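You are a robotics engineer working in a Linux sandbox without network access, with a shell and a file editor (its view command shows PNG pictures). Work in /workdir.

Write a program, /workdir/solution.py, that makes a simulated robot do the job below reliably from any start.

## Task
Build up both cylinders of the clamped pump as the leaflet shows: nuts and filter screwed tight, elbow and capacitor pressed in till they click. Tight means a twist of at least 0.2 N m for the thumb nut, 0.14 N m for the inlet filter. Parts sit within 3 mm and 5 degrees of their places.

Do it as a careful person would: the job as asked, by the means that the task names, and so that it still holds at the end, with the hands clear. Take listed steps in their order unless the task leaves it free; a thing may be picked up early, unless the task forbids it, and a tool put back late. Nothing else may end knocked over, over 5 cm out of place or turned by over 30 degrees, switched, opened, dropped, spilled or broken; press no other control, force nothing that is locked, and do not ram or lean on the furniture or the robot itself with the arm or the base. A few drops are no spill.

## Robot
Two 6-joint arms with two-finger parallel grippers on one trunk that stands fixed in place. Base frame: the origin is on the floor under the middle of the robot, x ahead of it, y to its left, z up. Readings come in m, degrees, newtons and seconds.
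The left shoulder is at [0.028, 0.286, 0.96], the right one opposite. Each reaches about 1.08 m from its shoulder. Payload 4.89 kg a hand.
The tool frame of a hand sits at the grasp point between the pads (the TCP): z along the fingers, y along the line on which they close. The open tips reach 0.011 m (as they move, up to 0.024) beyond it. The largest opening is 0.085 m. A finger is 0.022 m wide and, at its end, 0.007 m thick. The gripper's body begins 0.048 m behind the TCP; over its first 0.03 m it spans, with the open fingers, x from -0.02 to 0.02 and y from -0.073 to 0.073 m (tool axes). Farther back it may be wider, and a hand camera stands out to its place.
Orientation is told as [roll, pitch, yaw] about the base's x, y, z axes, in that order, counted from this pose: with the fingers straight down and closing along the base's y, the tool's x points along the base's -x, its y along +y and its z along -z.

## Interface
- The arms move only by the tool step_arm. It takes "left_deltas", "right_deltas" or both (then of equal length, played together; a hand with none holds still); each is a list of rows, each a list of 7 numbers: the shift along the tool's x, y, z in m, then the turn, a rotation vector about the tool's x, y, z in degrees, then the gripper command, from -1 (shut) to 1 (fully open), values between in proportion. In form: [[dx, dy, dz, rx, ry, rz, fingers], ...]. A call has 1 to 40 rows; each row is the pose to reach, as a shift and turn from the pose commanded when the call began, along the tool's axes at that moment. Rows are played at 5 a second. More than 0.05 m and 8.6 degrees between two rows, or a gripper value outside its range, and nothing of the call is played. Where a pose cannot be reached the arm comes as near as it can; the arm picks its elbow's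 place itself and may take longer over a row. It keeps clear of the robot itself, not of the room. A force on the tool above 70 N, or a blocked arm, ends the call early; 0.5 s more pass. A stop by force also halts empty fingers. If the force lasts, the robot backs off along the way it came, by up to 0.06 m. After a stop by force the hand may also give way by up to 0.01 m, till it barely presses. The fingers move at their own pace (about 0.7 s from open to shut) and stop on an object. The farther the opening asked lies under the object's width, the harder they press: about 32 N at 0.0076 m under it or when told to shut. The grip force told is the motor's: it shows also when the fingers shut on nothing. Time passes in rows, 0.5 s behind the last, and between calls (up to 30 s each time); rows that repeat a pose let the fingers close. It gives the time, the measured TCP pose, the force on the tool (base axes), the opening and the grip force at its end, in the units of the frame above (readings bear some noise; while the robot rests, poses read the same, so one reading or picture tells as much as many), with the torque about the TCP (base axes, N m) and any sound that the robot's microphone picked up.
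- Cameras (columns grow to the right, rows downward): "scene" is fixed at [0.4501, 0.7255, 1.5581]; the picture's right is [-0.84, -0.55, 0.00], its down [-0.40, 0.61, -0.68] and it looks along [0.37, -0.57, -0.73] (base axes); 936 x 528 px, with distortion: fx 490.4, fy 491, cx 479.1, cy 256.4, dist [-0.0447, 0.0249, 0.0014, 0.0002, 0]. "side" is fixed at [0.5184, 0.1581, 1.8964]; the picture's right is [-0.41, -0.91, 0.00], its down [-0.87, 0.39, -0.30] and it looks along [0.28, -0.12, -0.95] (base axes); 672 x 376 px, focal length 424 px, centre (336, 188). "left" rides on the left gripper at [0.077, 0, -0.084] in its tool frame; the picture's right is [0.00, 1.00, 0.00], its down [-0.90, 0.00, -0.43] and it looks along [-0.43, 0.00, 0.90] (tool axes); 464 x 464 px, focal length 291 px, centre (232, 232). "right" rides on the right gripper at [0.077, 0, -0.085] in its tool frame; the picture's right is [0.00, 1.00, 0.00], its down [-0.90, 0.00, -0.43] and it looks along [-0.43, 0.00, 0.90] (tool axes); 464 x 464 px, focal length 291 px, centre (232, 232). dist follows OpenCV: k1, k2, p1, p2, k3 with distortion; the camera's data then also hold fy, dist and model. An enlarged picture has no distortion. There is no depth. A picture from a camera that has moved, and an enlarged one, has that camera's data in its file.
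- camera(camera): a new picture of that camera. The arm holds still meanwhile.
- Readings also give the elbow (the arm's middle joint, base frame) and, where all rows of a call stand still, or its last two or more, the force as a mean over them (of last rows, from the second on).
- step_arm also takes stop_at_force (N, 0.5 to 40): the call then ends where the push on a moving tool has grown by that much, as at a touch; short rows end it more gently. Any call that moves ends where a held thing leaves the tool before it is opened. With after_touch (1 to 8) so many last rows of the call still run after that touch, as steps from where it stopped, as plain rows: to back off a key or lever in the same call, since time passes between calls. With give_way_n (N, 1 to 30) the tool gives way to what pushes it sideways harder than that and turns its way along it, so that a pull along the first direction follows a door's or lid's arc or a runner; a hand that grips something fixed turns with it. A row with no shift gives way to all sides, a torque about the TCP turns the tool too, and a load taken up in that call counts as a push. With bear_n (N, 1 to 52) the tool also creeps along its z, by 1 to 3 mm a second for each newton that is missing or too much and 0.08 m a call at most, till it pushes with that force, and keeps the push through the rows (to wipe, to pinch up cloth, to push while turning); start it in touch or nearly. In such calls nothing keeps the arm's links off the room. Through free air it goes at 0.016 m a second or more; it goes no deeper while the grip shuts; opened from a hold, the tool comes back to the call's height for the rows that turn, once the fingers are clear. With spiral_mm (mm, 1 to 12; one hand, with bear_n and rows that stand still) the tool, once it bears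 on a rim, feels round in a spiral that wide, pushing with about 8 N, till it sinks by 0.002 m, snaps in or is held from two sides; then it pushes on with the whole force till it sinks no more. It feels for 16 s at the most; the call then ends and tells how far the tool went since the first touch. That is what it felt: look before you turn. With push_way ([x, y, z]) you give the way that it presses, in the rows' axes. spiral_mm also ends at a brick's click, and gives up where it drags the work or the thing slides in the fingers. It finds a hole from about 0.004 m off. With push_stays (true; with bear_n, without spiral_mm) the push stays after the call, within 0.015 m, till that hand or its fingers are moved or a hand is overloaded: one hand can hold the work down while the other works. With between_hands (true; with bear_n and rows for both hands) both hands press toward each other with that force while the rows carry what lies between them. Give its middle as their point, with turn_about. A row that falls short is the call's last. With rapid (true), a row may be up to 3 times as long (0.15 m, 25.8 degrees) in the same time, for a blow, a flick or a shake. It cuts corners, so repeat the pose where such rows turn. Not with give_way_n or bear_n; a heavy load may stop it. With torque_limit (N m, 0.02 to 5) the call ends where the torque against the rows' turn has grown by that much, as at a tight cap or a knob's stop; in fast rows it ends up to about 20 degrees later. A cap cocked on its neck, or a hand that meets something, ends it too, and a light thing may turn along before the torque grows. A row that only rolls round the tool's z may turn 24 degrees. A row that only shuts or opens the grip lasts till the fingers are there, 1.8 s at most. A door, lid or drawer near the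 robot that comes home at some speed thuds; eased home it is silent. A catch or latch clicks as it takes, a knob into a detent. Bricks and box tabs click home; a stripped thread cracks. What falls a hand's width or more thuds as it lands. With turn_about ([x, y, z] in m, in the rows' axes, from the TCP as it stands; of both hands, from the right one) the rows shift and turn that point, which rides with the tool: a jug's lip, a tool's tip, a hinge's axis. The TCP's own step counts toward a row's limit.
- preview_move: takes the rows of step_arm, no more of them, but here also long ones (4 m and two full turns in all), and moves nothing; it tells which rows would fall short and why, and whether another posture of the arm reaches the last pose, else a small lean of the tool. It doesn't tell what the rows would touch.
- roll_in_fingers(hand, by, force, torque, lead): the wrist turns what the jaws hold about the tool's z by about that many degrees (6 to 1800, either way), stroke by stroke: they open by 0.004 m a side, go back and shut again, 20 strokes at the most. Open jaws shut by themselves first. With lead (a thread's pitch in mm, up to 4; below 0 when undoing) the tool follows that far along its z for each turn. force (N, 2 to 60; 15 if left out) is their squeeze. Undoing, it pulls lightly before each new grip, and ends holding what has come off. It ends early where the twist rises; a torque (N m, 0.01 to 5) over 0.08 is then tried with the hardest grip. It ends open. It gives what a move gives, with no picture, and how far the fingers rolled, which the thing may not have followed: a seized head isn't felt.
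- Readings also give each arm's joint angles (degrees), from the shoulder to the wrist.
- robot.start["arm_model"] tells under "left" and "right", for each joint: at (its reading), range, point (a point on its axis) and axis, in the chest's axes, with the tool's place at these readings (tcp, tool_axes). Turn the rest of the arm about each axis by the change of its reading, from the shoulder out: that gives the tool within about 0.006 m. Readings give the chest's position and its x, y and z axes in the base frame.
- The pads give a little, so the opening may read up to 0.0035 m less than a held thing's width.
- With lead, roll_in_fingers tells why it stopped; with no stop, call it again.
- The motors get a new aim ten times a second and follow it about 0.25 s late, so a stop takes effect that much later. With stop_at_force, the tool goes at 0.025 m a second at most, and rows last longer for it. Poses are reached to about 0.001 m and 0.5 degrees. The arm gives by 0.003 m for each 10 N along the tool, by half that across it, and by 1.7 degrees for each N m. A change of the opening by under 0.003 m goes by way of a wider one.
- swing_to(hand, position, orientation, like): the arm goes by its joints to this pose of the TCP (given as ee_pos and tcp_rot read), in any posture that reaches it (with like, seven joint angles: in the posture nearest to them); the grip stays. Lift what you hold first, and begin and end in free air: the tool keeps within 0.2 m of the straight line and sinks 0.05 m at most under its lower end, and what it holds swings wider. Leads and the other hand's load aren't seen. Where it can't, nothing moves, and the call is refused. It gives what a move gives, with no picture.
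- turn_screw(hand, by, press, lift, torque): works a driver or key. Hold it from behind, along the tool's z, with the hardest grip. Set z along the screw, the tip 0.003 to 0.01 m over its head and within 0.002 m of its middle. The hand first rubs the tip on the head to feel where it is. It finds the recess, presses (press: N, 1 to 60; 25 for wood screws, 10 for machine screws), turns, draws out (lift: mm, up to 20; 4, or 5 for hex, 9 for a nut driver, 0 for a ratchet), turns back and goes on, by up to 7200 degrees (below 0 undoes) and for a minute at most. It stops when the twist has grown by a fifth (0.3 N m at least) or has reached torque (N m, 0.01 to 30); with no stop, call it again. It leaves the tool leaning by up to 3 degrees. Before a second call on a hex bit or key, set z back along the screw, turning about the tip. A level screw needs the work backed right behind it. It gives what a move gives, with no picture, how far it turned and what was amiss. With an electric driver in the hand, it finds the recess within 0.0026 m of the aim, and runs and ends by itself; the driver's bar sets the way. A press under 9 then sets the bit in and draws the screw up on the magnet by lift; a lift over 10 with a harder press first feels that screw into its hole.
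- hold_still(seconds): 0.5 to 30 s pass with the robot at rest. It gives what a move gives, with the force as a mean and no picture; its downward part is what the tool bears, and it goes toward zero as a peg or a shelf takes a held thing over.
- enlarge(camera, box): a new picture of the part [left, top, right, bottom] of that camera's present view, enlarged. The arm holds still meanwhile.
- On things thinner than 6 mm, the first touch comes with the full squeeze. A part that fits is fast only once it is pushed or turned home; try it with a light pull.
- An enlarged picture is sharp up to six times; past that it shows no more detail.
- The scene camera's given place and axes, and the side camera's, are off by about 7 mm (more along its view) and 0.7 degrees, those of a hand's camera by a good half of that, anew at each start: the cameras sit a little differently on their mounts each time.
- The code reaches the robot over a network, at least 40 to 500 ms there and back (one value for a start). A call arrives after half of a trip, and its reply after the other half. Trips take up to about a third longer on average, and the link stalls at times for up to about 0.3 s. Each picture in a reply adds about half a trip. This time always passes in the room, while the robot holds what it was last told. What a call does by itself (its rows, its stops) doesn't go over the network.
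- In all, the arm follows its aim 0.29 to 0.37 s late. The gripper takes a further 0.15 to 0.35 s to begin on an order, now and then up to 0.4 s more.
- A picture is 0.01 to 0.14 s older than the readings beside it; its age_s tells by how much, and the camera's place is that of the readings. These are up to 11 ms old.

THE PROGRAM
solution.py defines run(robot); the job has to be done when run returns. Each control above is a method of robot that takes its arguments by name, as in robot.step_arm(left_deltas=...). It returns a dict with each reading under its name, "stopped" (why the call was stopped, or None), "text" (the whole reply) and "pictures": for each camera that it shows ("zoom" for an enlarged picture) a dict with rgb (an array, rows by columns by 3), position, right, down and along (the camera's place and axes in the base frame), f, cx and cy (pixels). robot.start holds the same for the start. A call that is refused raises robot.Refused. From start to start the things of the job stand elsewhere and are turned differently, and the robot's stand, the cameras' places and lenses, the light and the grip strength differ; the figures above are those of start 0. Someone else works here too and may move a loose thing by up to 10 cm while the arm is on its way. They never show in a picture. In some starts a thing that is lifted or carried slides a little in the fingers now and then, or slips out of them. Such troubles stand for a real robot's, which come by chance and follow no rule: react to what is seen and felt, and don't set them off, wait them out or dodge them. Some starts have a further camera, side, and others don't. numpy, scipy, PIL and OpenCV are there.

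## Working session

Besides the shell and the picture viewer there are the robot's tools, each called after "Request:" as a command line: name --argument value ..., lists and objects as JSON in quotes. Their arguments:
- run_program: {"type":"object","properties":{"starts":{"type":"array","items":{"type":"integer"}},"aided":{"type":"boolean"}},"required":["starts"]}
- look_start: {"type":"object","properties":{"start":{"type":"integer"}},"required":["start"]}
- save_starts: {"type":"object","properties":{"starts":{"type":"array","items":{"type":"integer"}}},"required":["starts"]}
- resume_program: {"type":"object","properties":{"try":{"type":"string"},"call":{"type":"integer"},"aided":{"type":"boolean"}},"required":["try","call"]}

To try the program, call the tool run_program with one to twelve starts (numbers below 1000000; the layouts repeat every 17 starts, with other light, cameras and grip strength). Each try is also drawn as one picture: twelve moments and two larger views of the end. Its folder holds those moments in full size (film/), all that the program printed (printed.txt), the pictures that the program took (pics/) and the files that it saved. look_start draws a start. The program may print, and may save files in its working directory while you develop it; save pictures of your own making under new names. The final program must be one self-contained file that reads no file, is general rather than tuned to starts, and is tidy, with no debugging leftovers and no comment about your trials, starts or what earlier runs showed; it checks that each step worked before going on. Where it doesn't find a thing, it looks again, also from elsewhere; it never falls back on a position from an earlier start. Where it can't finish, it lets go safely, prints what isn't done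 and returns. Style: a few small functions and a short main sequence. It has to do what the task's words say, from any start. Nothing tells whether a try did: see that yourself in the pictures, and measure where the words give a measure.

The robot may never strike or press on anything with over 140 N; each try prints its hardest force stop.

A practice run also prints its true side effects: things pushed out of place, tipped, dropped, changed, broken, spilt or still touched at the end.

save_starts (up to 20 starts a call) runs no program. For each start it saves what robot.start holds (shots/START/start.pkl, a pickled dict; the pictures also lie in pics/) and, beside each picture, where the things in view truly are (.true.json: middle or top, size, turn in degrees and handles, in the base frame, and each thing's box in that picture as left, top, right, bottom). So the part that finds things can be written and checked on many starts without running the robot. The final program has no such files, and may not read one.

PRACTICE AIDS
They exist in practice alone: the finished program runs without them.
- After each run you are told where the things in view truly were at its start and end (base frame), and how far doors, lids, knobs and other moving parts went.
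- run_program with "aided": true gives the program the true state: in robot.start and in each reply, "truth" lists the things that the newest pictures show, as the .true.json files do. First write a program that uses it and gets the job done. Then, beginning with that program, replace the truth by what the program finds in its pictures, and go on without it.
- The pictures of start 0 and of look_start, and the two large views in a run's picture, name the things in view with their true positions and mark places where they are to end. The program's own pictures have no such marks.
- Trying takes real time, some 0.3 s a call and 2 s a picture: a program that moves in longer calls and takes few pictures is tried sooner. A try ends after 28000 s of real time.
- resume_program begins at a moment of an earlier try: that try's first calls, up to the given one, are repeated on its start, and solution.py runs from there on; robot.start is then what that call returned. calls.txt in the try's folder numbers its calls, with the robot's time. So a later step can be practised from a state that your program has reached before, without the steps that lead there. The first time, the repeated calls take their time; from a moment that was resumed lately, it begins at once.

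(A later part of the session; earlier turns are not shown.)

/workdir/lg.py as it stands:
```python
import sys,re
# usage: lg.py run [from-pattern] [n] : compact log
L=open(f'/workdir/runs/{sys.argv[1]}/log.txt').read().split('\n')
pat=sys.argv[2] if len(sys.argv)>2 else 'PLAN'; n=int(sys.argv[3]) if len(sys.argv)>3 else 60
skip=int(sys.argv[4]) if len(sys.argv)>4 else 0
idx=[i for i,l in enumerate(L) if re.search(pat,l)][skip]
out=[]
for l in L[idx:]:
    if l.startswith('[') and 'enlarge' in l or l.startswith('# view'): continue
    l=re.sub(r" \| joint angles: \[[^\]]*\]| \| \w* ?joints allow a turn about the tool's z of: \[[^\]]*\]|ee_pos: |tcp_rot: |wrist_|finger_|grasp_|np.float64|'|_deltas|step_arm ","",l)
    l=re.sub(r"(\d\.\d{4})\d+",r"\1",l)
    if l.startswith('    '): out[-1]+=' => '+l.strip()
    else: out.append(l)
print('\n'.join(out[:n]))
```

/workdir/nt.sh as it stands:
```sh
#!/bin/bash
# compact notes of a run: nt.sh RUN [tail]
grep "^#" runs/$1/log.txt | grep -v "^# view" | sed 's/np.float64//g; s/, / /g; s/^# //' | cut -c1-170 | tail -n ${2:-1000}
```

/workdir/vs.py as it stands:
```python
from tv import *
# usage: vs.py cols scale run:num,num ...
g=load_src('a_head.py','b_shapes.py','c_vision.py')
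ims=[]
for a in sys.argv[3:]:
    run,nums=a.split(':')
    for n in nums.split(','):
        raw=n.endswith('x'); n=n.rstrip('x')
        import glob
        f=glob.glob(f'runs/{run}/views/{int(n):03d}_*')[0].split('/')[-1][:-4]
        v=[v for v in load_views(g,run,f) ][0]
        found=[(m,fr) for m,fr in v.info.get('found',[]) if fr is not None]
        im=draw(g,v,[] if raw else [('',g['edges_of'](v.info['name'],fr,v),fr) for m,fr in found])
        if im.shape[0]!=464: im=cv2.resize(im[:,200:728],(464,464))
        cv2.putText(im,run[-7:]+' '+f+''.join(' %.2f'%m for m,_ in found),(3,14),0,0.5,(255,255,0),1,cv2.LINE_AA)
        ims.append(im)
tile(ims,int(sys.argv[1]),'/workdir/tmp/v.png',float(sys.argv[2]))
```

```bash
cd /workdir && for s in 1 2 3 4; do ./nt.sh 025_start$s | grep -A14 "^PLAN nut.* seat" | grep "^turns\|^PLAN nut\|^done" | cut -c1-90; ./nt.sh 025_start$s | sed -n '/^PLAN elbow.*seat/,$p' | grep -v "^guess\|^find\|^near" | head -36| cut -c1-110; done
```

```text
PLAN nut left 0.4 seat lean 0 0 [0.687 0.512 0.72] tilt 0 0 953.5
turns 2.8889 3.888
turns 5.4167 1.688
turns 6.125 1.888
PLAN nut left 0.4 seat lean 0 0 [0.548 0.375 0.72] tilt 0 0 1176.5
turns 2.8889 2.4447
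turns 5.3889 0.6447
turns 5.9417 0.8447
PLAN nut left 0.5 seat lean 0 0 [0.593 0.04 0.72] tilt 0 0 1400.2
turns 2.9444 3.9521
turns 5.4444 2.6521
turns 6.1528 2.9521
PLAN nut left 0.7 seat lean 0 0 [0.736 0.69 0.72] tilt 0 0 1624.5
turns 2.9444 3.4534
turns 5.4444 1.8534
turns 6.6056 1.2534
PLAN elbow left 0.8 seat lean 7 8 [0.646 -0.057 0.72] tilt 0 0 1908.2
in hand elbow 0.7232 [-0.0 -1.0 0.2 -1.1 -0.0 -0.0] 
in hand elbow 0.7411 [0.0 -0.2 0.0 -0.3 -0.0 -0.0] 
at [0.8 0.7 26.7 -0.4 0.1 0.1] [0.5 -0.9 -0.2] []
at [-0.1 -0.2 12.0 -0.0 -0.0 0.2] [0.3 -1.0 -1.0] []
at [-0.6 -0.2 8.6 -0.0 -0.0 0.2] [0.3 0.3 0.5] []
at [0.2 -2.6 -0.0 -0.8 -0.0 0.3] [-0.84 0.96 6.65] ['snap']
done [0.87 1.0] [0.1 -1.1 -0.1 0.1 -0.0 0.2] 
PLAN filter left 0.3 seat lean 0 0 [0.621 0.372 0.72] tilt 0 0 1958.1
in hand filter 0.8076 [-0.1 0.5 -0.0 -0.0 -0.1 -0.0] 
in hand filter 0.727 [0.0 -0.0 -0.0 -0.0 0.0 0.0] 
at [-1.1 -0.9 30.2 -0.1 -0.1 -0.2] [0.1 0.1 -0.3] ['snap']
at [-0.4 -1.4 12.0 -0.1 -0.1 -0.2] [-0.4 0.7 0.1] ['snap']
at [-0.8 0.9 6.0 -0.1 -0.1 -0.2] [-0.1 0.2 0.5] []
at [-0.8 0.9 6.0 0.1 0.0 0.2] [1.84 -0.55 7.64] []
at [-0.6 -0.4 2.8 -0.5 -0.1 -159.5] [0.04 0.18 -0.04] []
turns 2.9444 2.7558
at [-0.4 -0.3 3.0 -0.3 -0.4 7.2] [-0.03 0.08 0.06] []
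turns 3.0444 2.9558
done [1.0 0.66] [-0.9 0.9 0.1 -0.2 -0.0 0.0] 
PLAN pipe left 0.9 seat lean 12 12 [0.647 0.201 0.72] tilt 0 0 2109.7
in hand pipe 0.5916 [-0.1 0.7 0.1 0.1 -0.0 -0.1] TRUE [-2 0 0] t8
in hand pipe 0.5834 [0.0 0.1 0.0 -0.3 -0.0 0.1] TRUE [1 -1 0] t7
at [2.4 -1.5 66.1 -0.0 0.2 -0.4] [0.4 -0.2 0.3] []
at [-0.2 -0.5 13.5 -0.1 -0.0 -0.1] [0.2 -0.7 -0.3] []
at [0.8 -0.6 10.2 -0.2 -0.0 -0.1] [-1.3 0.3 1.5] []
at [-1.2 0.7 8.8 0.2 -0.0 0.5] [-1.11 0.69 7.41] []
TROUBLE the pipe did not go down
done [0.0] [0.0 0.0 0.0 0.0 0.0 0.0] TRUE [36 91 -13] t94
examine pipe 0.2459 [0.631 0.0962 0.72] tilt 0.0 low -0.0 TRUE [0 1 -13] t94
examine pipe 0.7179 [0.629 0.0775 0.7282] tilt 93.9999 low -0.0 TRUE [0 0 0] t94
examine pipe 0.7015 [0.6282 0.0774 0.7282] tilt 93.9999 low 0.0 TRUE [0 0 0] t94
PLAN pipe left 8.3 seat lean 25 70 [0.629 0.078 0.728] tilt 94 0 2339.3
TROUBLE the pipe did not come up with the hand
done [0.0] [0.2 0.0 0.0 0.0 0.0 -0.0] TRUE [-1 -29 -13] t94
examine pipe 0.6985 [0.6294 0.0722 0.7282] tilt 93.9999 low 0.0 TRUE [0 0 0] t94
PLAN nut right 0.4 seat lean 0 0 [0.962 -0.293 0.72] tilt 0 0 772.7
turns 2.8889 2.3695
turns 5.3889 0.0695
turns 6.5333 -0.7305
PLAN nut right 0.3 seat lean 0 0 [0.655 -0.117 0.72] tilt 0 0 996.7
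turns 2.8889 3.3726
turns 5.3889 0.8726
turns 6.4639 0.4726
PLAN nut right 0.4 seat lean 0 0 [0.644 -0.328 0.72] tilt 0 0 1234.0
turns 2.9167 3.8678
turns 5.4167 1.0678
turns 6.1917 0.3678
PLAN nut right 0.4 seat lean 0 0 [0.598 -0.29 0.72] tilt 0 0 1446.3
turns 2.9167 3.5999
turns 5.4167 1.3999
turns 6.8056 0.9999
PLAN nut right 0.4 seat lean 0 0 [0.756 -0.316 0.91] tilt 0 0 1681.6
done [0.54 0.94] [-0.2 -1.7 0.0 0.0 -0.0 0.0] TRUE [195 355 194] t0
PLAN nut right 0.7 seat lean 0 0 [0.629 -0.671 0.716] tilt 0 0 1927.1
turns 2.8889 0.9789
turns 5.3889 -1.5211
turns 6.0333 -1.8211
PLAN elbow right 1.0 seat lean 7 8 [0.895 -0.351 0.72] tilt 0 0 2136.8
in hand elbow 0.7321 [0.5 -0.6 0.1 -0.9 0.1 -0.1] 
in hand elbow 0.7054 [0.1 -0.3 0.0 -0.5 0.0 -0.0] 
at [0.9 -0.1 30.5 -0.5 0.2 -0.2] [-0.9 0.1 -0.2] []
at [0.5 0.6 10.9 0.2 0.0 -0.1] [1.2 0.7 0.1] []
at [-0.2 -0.1 7.2 0.2 0.1 -0.2] [0.5 0.4 0.2] []
at [-0.2 -0.9 -0.1 -0.7 0.1 -0.2] [-0.95 2.86 4.33] ['snap']
done [0.95 0.96] [-0.4 0.2 -0.1 0.1 -0.0 -0.2] 
PLAN filter right 0.3 seat lean 0 0 [0.68 0.074 0.72] tilt 0 0 2186.4
in hand filter 0.8594 [-0.4 0.2 -0.1 0.2 -0.1 -0.0] 
in hand filter 0.7791 [-0.0 0.0 -0.1 0.0 0.0 -0.0] 
at [-1.1 -0.7 29.1 0.1 0.2 0.1] [-0.4 -0.9 -0.4] ['snap']
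at [0.5 0.5 11.2 0.1 0.2 0.1] [-1.0 -0.4 0.3] ['snap']
at [-0.3 0.6 6.1 0.1 0.2 0.1] [-0.1 0.9 -0.2] []
at [-0.3 0.4 6.1 -0.4 -0.0 -0.0] [0.44 1.83 7.54] []
at [0.3 0.9 2.6 0.2 -0.0 -160.1] [0.13 -0.1 -0.13] []
turns 2.9444 2.6207
at [-0.3 1.4 3.4 0.3 -0.0 6.0] [-0.05 0.03 -0.07] []
turns 3.0444 3.4207
done [1.0 0.62] [0.0 1.2 0.1 -0.1 -0.0 -0.0] 
PLAN pipe right 0.7 seat lean 0 0 [0.92 -0.172 0.72] tilt 0 0 2321.5
in hand pipe 0.7815 [-0.5 -0.4 0.0 0.2 -0.1 -0.0] TRUE [1 0 0] t1
in hand pipe 0.7263 [-0.1 0.6 0.1 0.6 0.0 -0.0] TRUE [0 -1 0] t1
at [1.1 -0.0 68.2 0.7 -0.1 0.0] [-0.3 1.0 -1.1] []
at [0.5 0.2 12.0 -0.0 0.1 0.0] [-0.2 0.5 -1.0] []
at [-0.9 0.2 0.3 0.4 -0.0 0.0] [-0.2 -0.1 0.4] []
at [-0.9 0.2 0.3 0.4 -0.0 0.0] [-0.2 -0.1 0.4] []
done [0.82] [-0.5 -0.1 0.0 0.0 0.0 0.2] TRUE [0 -1 0] t0
END 20 102.0 2370.8
PLAN nut left 0.7 seat lean 0 0 [0.649 0.048 0.72] tilt 0 0 681.6
turns 2.9167 3.5846
turns 5.4167 1.3846
turns 6.1194 0.9846
PLAN nut left 0.5 seat lean 0 0 [0.627 0.263 0.72] tilt 0 0 937.4
turns 2.8889 3.0737
turns 5.3889 0.6737
turns 5.95 0.4737
PLAN nut right 0.9 seat lean 0 0 [0.646 -0.359 0.72] tilt 0 0 730.1
turns 2.9167 4.3819
turns 5.4167 1.7819
turns 6.1778 1.4819
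PLAN nut right 0.6 seat lean 0 0 [0.829 -0.506 0.72] tilt 0 0 1361.5
turns 2.9167 3.7804
turns 5.4167 1.7804
turns 5.8361 1.7804
PLAN elbow right 0.7 seat lean 7 8 [0.623 -0.3 0.72] tilt 0 0 1575.1
in hand elbow 0.7589 [0.1 -0.9 0.1 -1.4 0.0 0.0] 
in hand elbow 0.8061 [0.0 -0.4 0.1 -0.7 0.0 0.1] 
at [-0.7 -0.1 31.8 -0.6 0.2 -0.0] [0.5 0.1 -0.1] []
at [-0.1 -0.0 11.2 -0.2 0.1 -0.0] [-0.13 -0.18 -0.34] []
at [-0.1 -0.7 0.2 -0.6 0.0 -0.0] [-0.8 2.0 -0.8] ['snap']
at [-0.1 -0.7 0.2 -0.6 0.0 -0.0] [-0.8 2.0 -0.8] ['snap']
done [0.92 0.98] [-0.4 0.3 -0.1 0.0 -0.0 -0.2] 
PLAN filter left 5.9 STOP lean 8 8 [0.907 0.01 0.72] tilt 0 0 1152.5
in hand filter 0.8001 [-0.0 0.1 -0.1 -0.1 -0.1 -0.0] 
in hand filter 0.8114 [0.0 -0.0 -0.1 -0.2 -0.0 0.0] 
done [1.0 0.98] [-0.9 -0.2 -0.1 0.1 -0.0 0.0] 
PLAN filter left 0.2 seat lean 0 0 [0.659 0.186 0.72] tilt 0 0 1657.3
in hand filter 0.8438 [0.0 1.0 -0.0 0.1 0.1 -0.0] 
in hand filter 0.6845 [0.1 0.2 -0.1 0.2 0.0 0.0] 
at [-1.9 -0.6 28.6 -0.2 0.3 -0.1] [0.1 -1.1 -0.8] []
at [0.4 -0.1 11.6 0.3 -0.2 -0.1] [0.2 -0.4 -0.1] []
at [0.7 0.3 5.9 0.4 -0.4 -0.2] [0.7 -0.6 -0.4] []
at [0.1 -0.3 5.8 -1.2 0.7 4.1] [0.11 0.46 5.9] []
at [0.6 -2.7 2.8 -1.2 -1.8 -155.7] [0.56 0.09 -0.67] []
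turns 2.9444 2.7204
at [-0.1 0.4 3.3 -0.9 1.0 11.8] [0.2 -0.06 0.13] []
turns 3.0444 3.3204
done [1.0 0.61] [0.1 0.8 0.1 -0.1 -0.0 -0.0] 
PLAN pipe right 2.2 seat lean 20 20 [1.048 -0.413 0.72] tilt 0 0 1614.5
in hand pipe 0.5357 [0.1 -0.3 0.0 0.5 -0.0 0.2] TRUE [0 0 0] t0
in hand pipe 0.5186 [0.0 0.4 0.1 0.4 -0.0 0.2] TRUE [0 0 0] t0
at [-0.7 -0.7 65.5 0.4 -0.0 0.0] [-0.4 -0.4 0.4] ['snap']
at [-0.3 -0.2 12.5 -0.1 0.2 0.0] [0.0 -0.1 -0.5] ['snap']
at [-0.0 0.8 0.0 0.3 -0.0 -0.1] [0.0 -0.6 0.0] []
at [-0.0 0.8 0.0 0.3 -0.0 -0.1] [0.0 -0.6 0.0] []
done [0.65] [-0.3 0.3 0.0 0.0 -0.0 -0.2] TRUE [0 0 0] t0
END 20 1803.5 1855.8
PLAN nut left 0.7 seat lean 0 0 [0.641 -0.01 0.72] tilt 0 0 715.1
turns 2.9444 3.4045
turns 5.4444 1.1045
PLAN nut left 0.5 seat lean 0 0 [0.751 0.307 0.72] tilt 0 0 973.1
turns 2.8889 3.4926
turns 5.3889 1.4926
turns 5.9806 0.5926
PLAN nut right 0.9 seat lean 0 0 [0.887 -0.526 0.72] tilt 0 0 767.2
turns 2.9167 3.0757
turns 5.4167 1.0757
turns 6.175 1.1757
PLAN nut right 0.5 seat lean 0 0 [0.746 -0.378 0.72] tilt 0 0 1427.5
turns 2.9167 2.7962
turns 5.4167 -0.0038
turns 6.675 1.8962
PLAN elbow right 1.2 seat lean 8 8 [0.915 -0.091 0.72] tilt 0 0 1876.8
in hand elbow 0.8014 [0.1 0.3 0.1 -0.4 0.0 0.0] 
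in hand elbow 0.7679 [0.1 -0.1 0.0 -0.3 0.0 0.1] 
at [-0.2 0.5 31.1 -0.3 -0.1 -0.0] [0.0 0.5 -0.7] []
at [0.3 -0.3 11.9 0.0 0.3 0.1] [0.4 -0.1 -0.7] []
at [-0.0 0.3 7.2 0.0 0.2 0.1] [-1.1 -0.2 0.3] []
at [1.1 0.2 0.3 -0.1 -0.1 0.1] [-1.95 -0.01 4.91] ['snap']
done [0.93 0.71] [0.6 -0.3 0.0 0.0 0.0 -0.1] 
PLAN filter left 5.4 STOP lean 8 8 [0.918 0.025 0.72] tilt 0 0 1181.3
in hand filter 0.7884 [-0.0 0.1 -0.0 0.3 0.1 0.0] 
in hand filter 0.8017 [-0.0 0.0 -0.1 -0.1 0.1 -0.0] 
done [1.0 0.91] [-0.6 0.8 -0.1 0.0 -0.0 0.0] 
PLAN filter left 0.3 seat lean 0 0 [0.629 0.213 0.72] tilt 0 0 1962.3
in hand filter 0.8281 [-0.0 0.1 -0.0 0.2 -0.2 -0.0] 
in hand filter 0.7315 [-0.0 -0.1 -0.0 -0.1 -0.1 0.0] 
at [0.2 0.1 30.2 -0.1 0.1 -0.2] [0.7 0.4 -0.2] []
at [0.1 -0.0 11.7 -0.1 0.1 -0.2] [-0.5 0.3 -1.0] []
at [-0.2 -0.1 6.2 -0.1 0.1 -0.2] [1.1 -0.6 0.9] []
at [-0.1 -0.3 5.9 -0.4 -0.1 -0.0] [0.18 0.0 6.22] []
at [0.3 -0.5 3.2 0.1 0.6 -160.0] [0.02 0.05 -0.16] []
turns 2.9444 3.1612
at [-0.1 0.9 3.6 0.6 -0.5 9.3] [0.04 -0.02 0.13] []
turns 3.0444 3.5612
done [1.0 0.6] [-0.1 0.4 0.0 -0.1 -0.0 -0.0] 
PLAN pipe right 2.1 seat lean 20 20 [1.035 -0.227 0.72] tilt 0 0 1920.2
in hand pipe 0.657 [0.1 -0.2 0.0 0.4 -0.0 0.2] TRUE [0 0 1] t1
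in hand pipe 0.5579 [-0.0 -0.0 0.0 0.2 -0.0 0.1] TRUE [0 0 1] t1
at [-1.9 -0.3 65.4 -0.1 -0.2 -0.0] [-1.0 -0.1 -0.8] ['snap']
at [0.5 -0.2 12.2 0.0 -0.2 -0.0] [0.4 -0.9 -1.2] ['snap']
at [1.0 0.2 9.2 0.3 -0.1 0.1] [-0.7 0.3 -0.5] []
at [-1.3 0.1 -1.0 0.2 -2.3 -0.7] [0.1 0.13 6.92] []
done [0.65] [-1.0 -0.0 0.0 0.0 -0.0 0.1] TRUE [-1 1 0] t0
END 20 2108.4 2172.2
```

```bash
cd /workdir && python lg.py 025_start2 "PLAN nut.*0.598" 62 0 | cut -c1-420 | sed -n '22,62p' | grep -v "^# at"; OMP_NUM_THREADS=1 python vs.py 4 0.9 025_start1:123,124,125,126,127x,138,139,152
```

```text
[498] {right: 3 rows, last [-0.0, 0.0, -0.0, 0.0, -0.0, -0.0, -1.0], bear_n: 10, push_way: [-0.0095, -0.0006, 0.9999], spiral_mm: 3} => clock: 1480.7 | [0.7575, -0.3156, 0.9423] | [-0.3, 1.1, -0.6] | force: [0.1, 0.0, 0.5] | mean force: [-1.47, 0.17, 7.52] | torque: [0.0, 0.01, 0.02] | gap: 0.0243 | force: 23.6 | the right tool went since the first touch: [0.0009, 0.0002, -0.0007] | stopped in row 3 (right hand): it 
[499] roll_in_fingers {hand: right, by: 1800, lead: 1, torque: 0.2799} => clock: 1548.7 | [0.7564, -0.3157, 0.9406] | [-0.5, -1.2, -150.7] | force: [0.4, -0.1, 0.8] | mean force: [0.08, -0.12, -0.14] | torque: [-0.06, 0.04, 0.04] | gap: 0.0377 | force: 0.0 | fingers rolled: 1050.0 | strokes: 7
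# turns 2.9167 3.5999
[500] roll_in_fingers {hand: right, by: 1800, lead: 1, torque: 0.2799} => clock: 1612.9 | [0.7564, -0.3159, 0.9384] | [-1.1, -1.1, -150.3] | force: [-0.3, -0.1, -0.2] | mean force: [-0.14, -0.02, 0.08] | torque: [0.03, -0.04, -0.01] | gap: 0.0377 | force: 0.1 | fingers rolled: 900.0 | strokes: 6
# turns 5.4167 1.3999
[501] roll_in_fingers {hand: right, by: 1800, lead: 1, torque: 0.2799} => clock: 1678.6 | [0.7565, -0.316, 0.938] | [-1.7, -0.7, -127.5] | force: [0.3, 0.1, 0.2] | mean force: [-0.03, -0.19, -0.04] | torque: [-0.02, 0.0, -0.02] | gap: 0.0377 | force: 0.0 | fingers rolled: 500.0 | strokes: 7 | stopped: it turns too hard, or the strokes slip, at about 0.27 N m
# turns 6.8056 0.9999
[502] {right: 5 rows, last [-0.0004, 0.0, -0.035, -0.0, 0.0, 0.0, -0.1129]} => clock: 1680.4 | [0.7589, -0.316, 0.9731] | [-1.7, -0.6, -127.5] | force: [0.4, -1.1, 0.2] | torque: [-0.01, 0.01, 0.04] | gap: 0.0377 | force: 0.1
[503] {right: 2 rows, last [-0.0007, -0.0016, -0.055, 0.0, 0.0, 0.0, -0.1129]} => clock: 1681.6 | [0.7589, -0.3168, 1.0272] | [-1.7, -0.6, -127.5] | force: [0.1, -0.3, -0.1] | torque: [-0.02, 0.03, 0.01] | gap: 0.0377 | force: 0.0
# done [1.0, 1.0] [-0.2, 0.4, 0.1, -0.0, -0.0, -0.0] TRUE [68, 0, 0] t0
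# PLAN nut right 0.4 seat lean 0 0 [0.756, -0.316, 0.91] tilt 0 0 1681.6
[505] {right: 17 rows, last [-0.0001, -0.002, 0.0007, -1.6558, -1.5353, -127.5157, -0.2235]} => clock: 1686.4 | [0.7558, -0.3156, 1.0276] | [0.3, -0.1, -0.1] | force: [0.4, -0.1, -0.4] | torque: [0.01, -0.05, 0.0] | gap: 0.0327 | force: 0.1
# find nut ((1.0), [-0.5, 0.3, 0.1], (-0.0)) ((0.13), [-23.8, -14.4, 0.0], (-0.0))
[507] {right: 8 rows, last [0.0005, 0.0003, 0.0714, -0.0, -0.0001, 0.0, -0.2235]} => clock: 1689.1 | [0.7554, -0.3146, 0.9559] | [0.2, -0.1, -0.2] | force: [-0.1, -0.3, -0.9] | torque: [0.0, 0.01, 0.0] | gap: 0.0327 | force: 0.1
# near [1.0, 1.0]
[509] {right: 7 rows, last [-0.0002, -0.0007, 0.0187, 0.0, 0.0, -0.0, -0.2235], stop_at_force: 5} => clock: 1691.6 | [0.7558, -0.3157, 0.937] | [0.3, -0.1, -0.2] | force: [-0.5, 0.0, -0.3] | torque: [-0.02, -0.01, 0.02] | gap: 0.0327 | force: 0.1
[510] {right: 1 rows, last [-0.0, 0.0, -0.0, -0.0, -0.0, -0.0, -0.2235]} => clock: 1692.7 | [0.7557, -0.3157, 0.9371] | [0.2, -0.1, -0.2] | force: [0.1, 0.4, 0.0] | mean force: [-0.21, -0.46, -0.24] | torque: [0.02, -0.01, 0.03] | gap: 0.0327 | force: 0.0
[511] {right: 1 rows, last [-0.0, 0.0, -0.0, -0.0, -0.0, -0.0, -1.0]} => clock: 1694.1 | [0.7557, -0.3158, 0.9372] | [0.2, -0.1, -0.3] | force: [-0.9, 1.2, -0.2] | mean force: [-0.13, -0.36, 0.26] | torque: [-0.11, -0.02, -0.03] | gap: 0.0249 | force: 23.5
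[512] roll_in_fingers {hand: right, by: -1800, lead: -1, torque: 0.6} => clock: 1763.3 | [0.7556, -0.3153, 0.9404] | [0.3, -0.1, 149.8] | force: [0.7, -0.7, -0.8] | mean force: [0.05, -0.14, 0.02] | torque: [-0.02, -0.04, 0.02] | gap: 0.0379 | force: 0.1 | fingers rolled: -870.0 | strokes: 6
[513] roll_in_fingers {hand: right, by: -1800, lead: -1, torque: 0.6} => clock: 1826.9 | [0.7562, -0.3158, 0.9421] | [-0.4, 0.4, 149.6] | force: [0.1, 0.1, -0.5] | mean force: [-0.11, 0.1, 0.09] | torque: [0.01, -0.01, -0.01] | gap: 0.0375 | force: 0.2 | fingers rolled: -720.0 | strokes: 5
[514] roll_in_fingers {hand: right, by: -1800, lead: -1, torque: 0.6} => clock: 1888.4 | [0.7558, -0.3157, 0.9495] | [-0.2, 0.2, 149.4] | force: [0.1, 0.3, -1.6] | torque: [-0.01, 0.0, -0.03] | gap: 0.024 | force: 23.7 | fingers rolled: -720.0 | strokes: 5 | stopped: it has come off its thread and is still held
[515] {right: 1 rows, last [0.0, 0.0, -0.0, 0.0, 0.0, -0.0, -1.0]} => clock: 1889.4 | [0.7558, -0.3157, 0.9494] | [-0.2, 0.2, 149.4] | force: [-0.3, 0.1, -0.4] | mean force: [0.05, 0.28, -0.47] | torque: [0.01, -0.01, 0.03] | gap: 0.024 | force: 23.7
[516] {right: 4 rows, last [0.0, -0.0, -0.0096, -0.0, -0.0, -0.0, -1.0], stop_at_force: 12} => clock: 1892.8 | [0.7568, -0.3152, 0.9594] | [-0.2, 0.2, 149.4] | force: [0.0, -0.5, -0.6] | torque: [0.02, -0.01, 0.03] | gap: 0.024 | force: 23.5
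# in hand nut 0.875 [-0.5, 3.0, -5.6, -0.0, -0.1, -0.0] TRUE [70, -2, -17] t0
# TROUBLE the nut is off the hands axis
[518] camera {camera: scene} => taken
[519] {right: 4 rows, last [0.0, 0.0, -0.0, 0.0, -0.0, 0.0, -1.0]} => clock: 1897.5 | [0.7568, -0.3152, 0.9595] | [-0.2, 0.2, 149.4] | force: [-1.4, -0.3, -0.1] | mean force: [-0.05, 0.12, -0.29] | torque: [-0.02, 0.03, 0.01] | gap: 0.024 | force: 23.3
[520] {right: 8 rows, last [0.0001, -0.0001, -0.0306, -0.0, -0.0, -0.0, -1.0], stop_at_force: 12} => clock: 1901.3 | [0.7565, -0.3154, 0.9901] | [-0.2, 0.1, 149.4] | force: [-0.9, 0.6, 0.4] | torque: [0.03, -0.04, 0.01] | gap: 0.024 | force: 24.5
[521] {right: 21 rows, last [0.0355, 0.1941, 0.1684, -0.1366, -0.0193, 93.6002, -1.0]} => clock: 1906.4 | [0.6891, -0.5001, 0.8204] | [0.0, -0.1, 56.0] | force: [-0.7, 0.3, 0.2] | torque: [0.01, 0.01, 0.0] | gap: 0.024 | force: 23.7
[522] {right: 11 rows, last [0.1752, -0.0437, -0.0004, 0.0057, 0.0746, 85.9001, -1.0]} => clock: 1909.4 | [0.6265, -0.6699, 0.8203] | [-0.1, -0.1, -29.9] | force: [0.4, 0.2, 0.5] | torque: [0.0, 0.01, -0.03] | gap: 0.024 | force: 23.9
[523] {right: 4 rows, last [-0.0, 0.0, -0.0, 0.0, 0.0, 0.0, -1.0]} => clock: 1911.0 | [0.6266, -0.6698, 0.8204] | [-0.2, -0.2, -29.9] | force: [0.4, 0.0, -0.1] | mean force: [-0.06, -0.27, -0.28] | torque: [0.0, 0.03, 0.02] | gap: 0.024 | force: 23.6
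[524] {right: 21 rows, last [0.0, 0.0, 0.0412, -0.0, 0.0, 0.0, -1.0], stop_at_force: 2.5} => clock: 1916.1 | [0.6256, -0.6703, 0.7799] | [-0.2, -0.2, -29.9] | force: [0.4, -0.1, 0.1] | torque: [-0.01, 0.01, -0.01] | gap: 0.024 | force: 23.8
[525] {right: 12 rows, last [0.0, 0.0, 0.0235, 0.0, -0.0, -0.0, -1.0], stop_at_force: 2.5} => clock: 1919.3 | [0.6259, -0.6699, 0.757] | [-0.2, -0.3, -29.9] | force: [-0.6, 0.0, 0.0] | torque: [0.0, 0.01, -0.02] | gap: 0.024 | force: 23.5
[526] {right: 12 rows, last [0.0, 0.0, 0.0083, -0.0, 0.0, -0.0, -1.0], stop_at_force: 2.5} => clock: 1922.6 | [0.626, -0.6698, 0.7489] | [-0.1, -0.2, -29.9] | force: [-1.3, -0.2, 1.2] | torque: [0.0, 0.03, 0.01] | gap: 0.024 | force: 23.8 | stopped in row 12 (right hand): the force on the tool changed by as much as was asked; the commanded pose now lies on the rows line, as far along as the tool got
[527] {right: 1 rows, last [-0.0, 0.0, -0.0, -0.0, -0.0, 0.0, -0.2235]} => clock: 1924.0 | [0.6261, -0.6699, 0.7489] | [0.1, 0.2, -29.9] | force: [0.9, -0.1, -0.3] | mean force: [0.08, -0.03, 0.11] | torque: [0.03, -0.02, 0.01] | gap: 0.0325 | force: 0.1
[528] {right: 5 rows, last [-0.0, -0.0, -0.035, -0.0, 0.0, -0.0, -0.2235]} => clock: 1925.9 | [0.626, -0.6696, 0.7838] | [0.1, 0.2, -29.9] | force: [0.0, -0.4, 0.2] | torque: [-0.01, 0.01, 0.01] | gap: 0.0325 | force: 0.1
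[529] {right: 2 rows, last [-0.0001, -0.0, -0.055, 0.0, 0.0, -0.0, -0.2235]} => clock: 1927.1 | [0.6259, -0.6695, 0.8391] | [0.1, 0.2, -29.9] | force: [-0.1, -0.5, 0.2] | torque: [0.0, -0.04, 0.03] | gap: 0.0325 | force: 0.0
```

View /workdir/tmp/v.png

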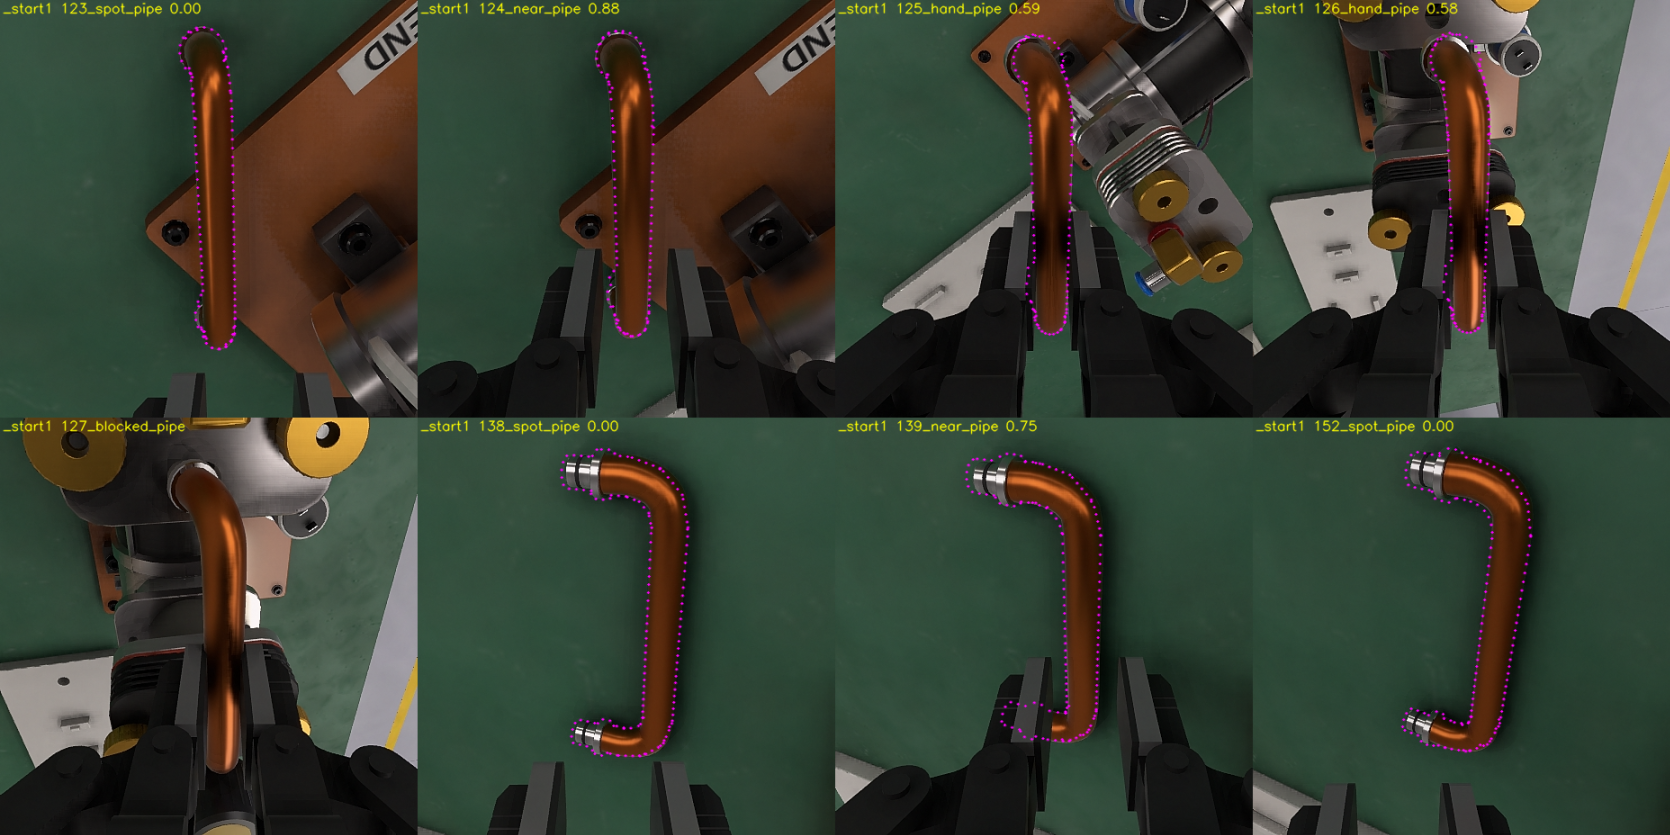

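```bash
cd /workdir && ls runs/025_start1/views | tail -22 | tr '\n' ' '; ./nt.sh 025_start1 12; cat runs/025*/log.txt runs/017*/log.txt runs/021*/log.txt| grep -o "fingers rolled.*" | sed 's/fingers rolled: [-0-9.]* | strokes: [0-9]*//' | sed 's/[0-9.]* N m/& /' | sort | uniq -c | sort -rn | cut -c1-200; OMP_NUM_THREADS=1 python vs.py 4 0.9 025_start1:155,156,157,159
```

```text
167_done_pipe.pkl 168_spot_pipe.pkl 169_near_pipe.pkl 170_trouble.pkl 171_done_pipe.pkl 172_examine_pipe.pkl 173_examine_pipe.pkl 174_track_pipe.pkl 175_examine_pipe.pkl 176_examine_pipe.pkl 177_examine_pipe.pkl 178_examine_pipe.pkl 179_track_pipe.pkl 180_examine_pipe.pkl 181_examine_pipe.pkl 182_track_pipe.pkl 183_examine_pipe.pkl 184_examine_pipe.pkl 185_track_pipe.pkl 186_examine_pipe.pkl 187_examine_pipe.pkl 188_track_pipe.pkl guess pipe 0.5054 [0.6197 0.0919 0.738] tilt 0.0
guess pipe 0.4203 [0.6433 0.1316 0.7462] tilt 94.0
examine pipe 0.5243 [0.6309 0.0681 0.7282] tilt 94.0 low 0.0 TRUE [0 0 0] t94
guess pipe 0.7061 [0.6252 0.0588 0.7462] tilt 94.0
examine pipe 0.5613 [0.6311 0.0682 0.7282] tilt 93.9999 low 0.0 TRUE [-1 0 0] t94
guess pipe 0.5212 [0.6297 0.0677 0.7282] tilt 94.0
guess pipe 0.5162 [0.6255 0.0805 0.738] tilt 0.0
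guess pipe 0.7179 [0.6262 0.0667 0.7462] tilt 94.0
guess pipe 0.6088 [0.6269 0.0888 0.738] tilt 0.0
guess pipe 0.3978 [0.6306 0.129 0.7462] tilt 94.0
GAVE UP the pipe did not go on
END 19 2591.7 2956.1
     71 
     33  | stopped: the twist at the wrist rose to the torque asked for
      1  | stopped: it turns too hard, or the strokes slip, at about 0.27 N m 
      1  | stopped: it has come off its thread and is still held
```

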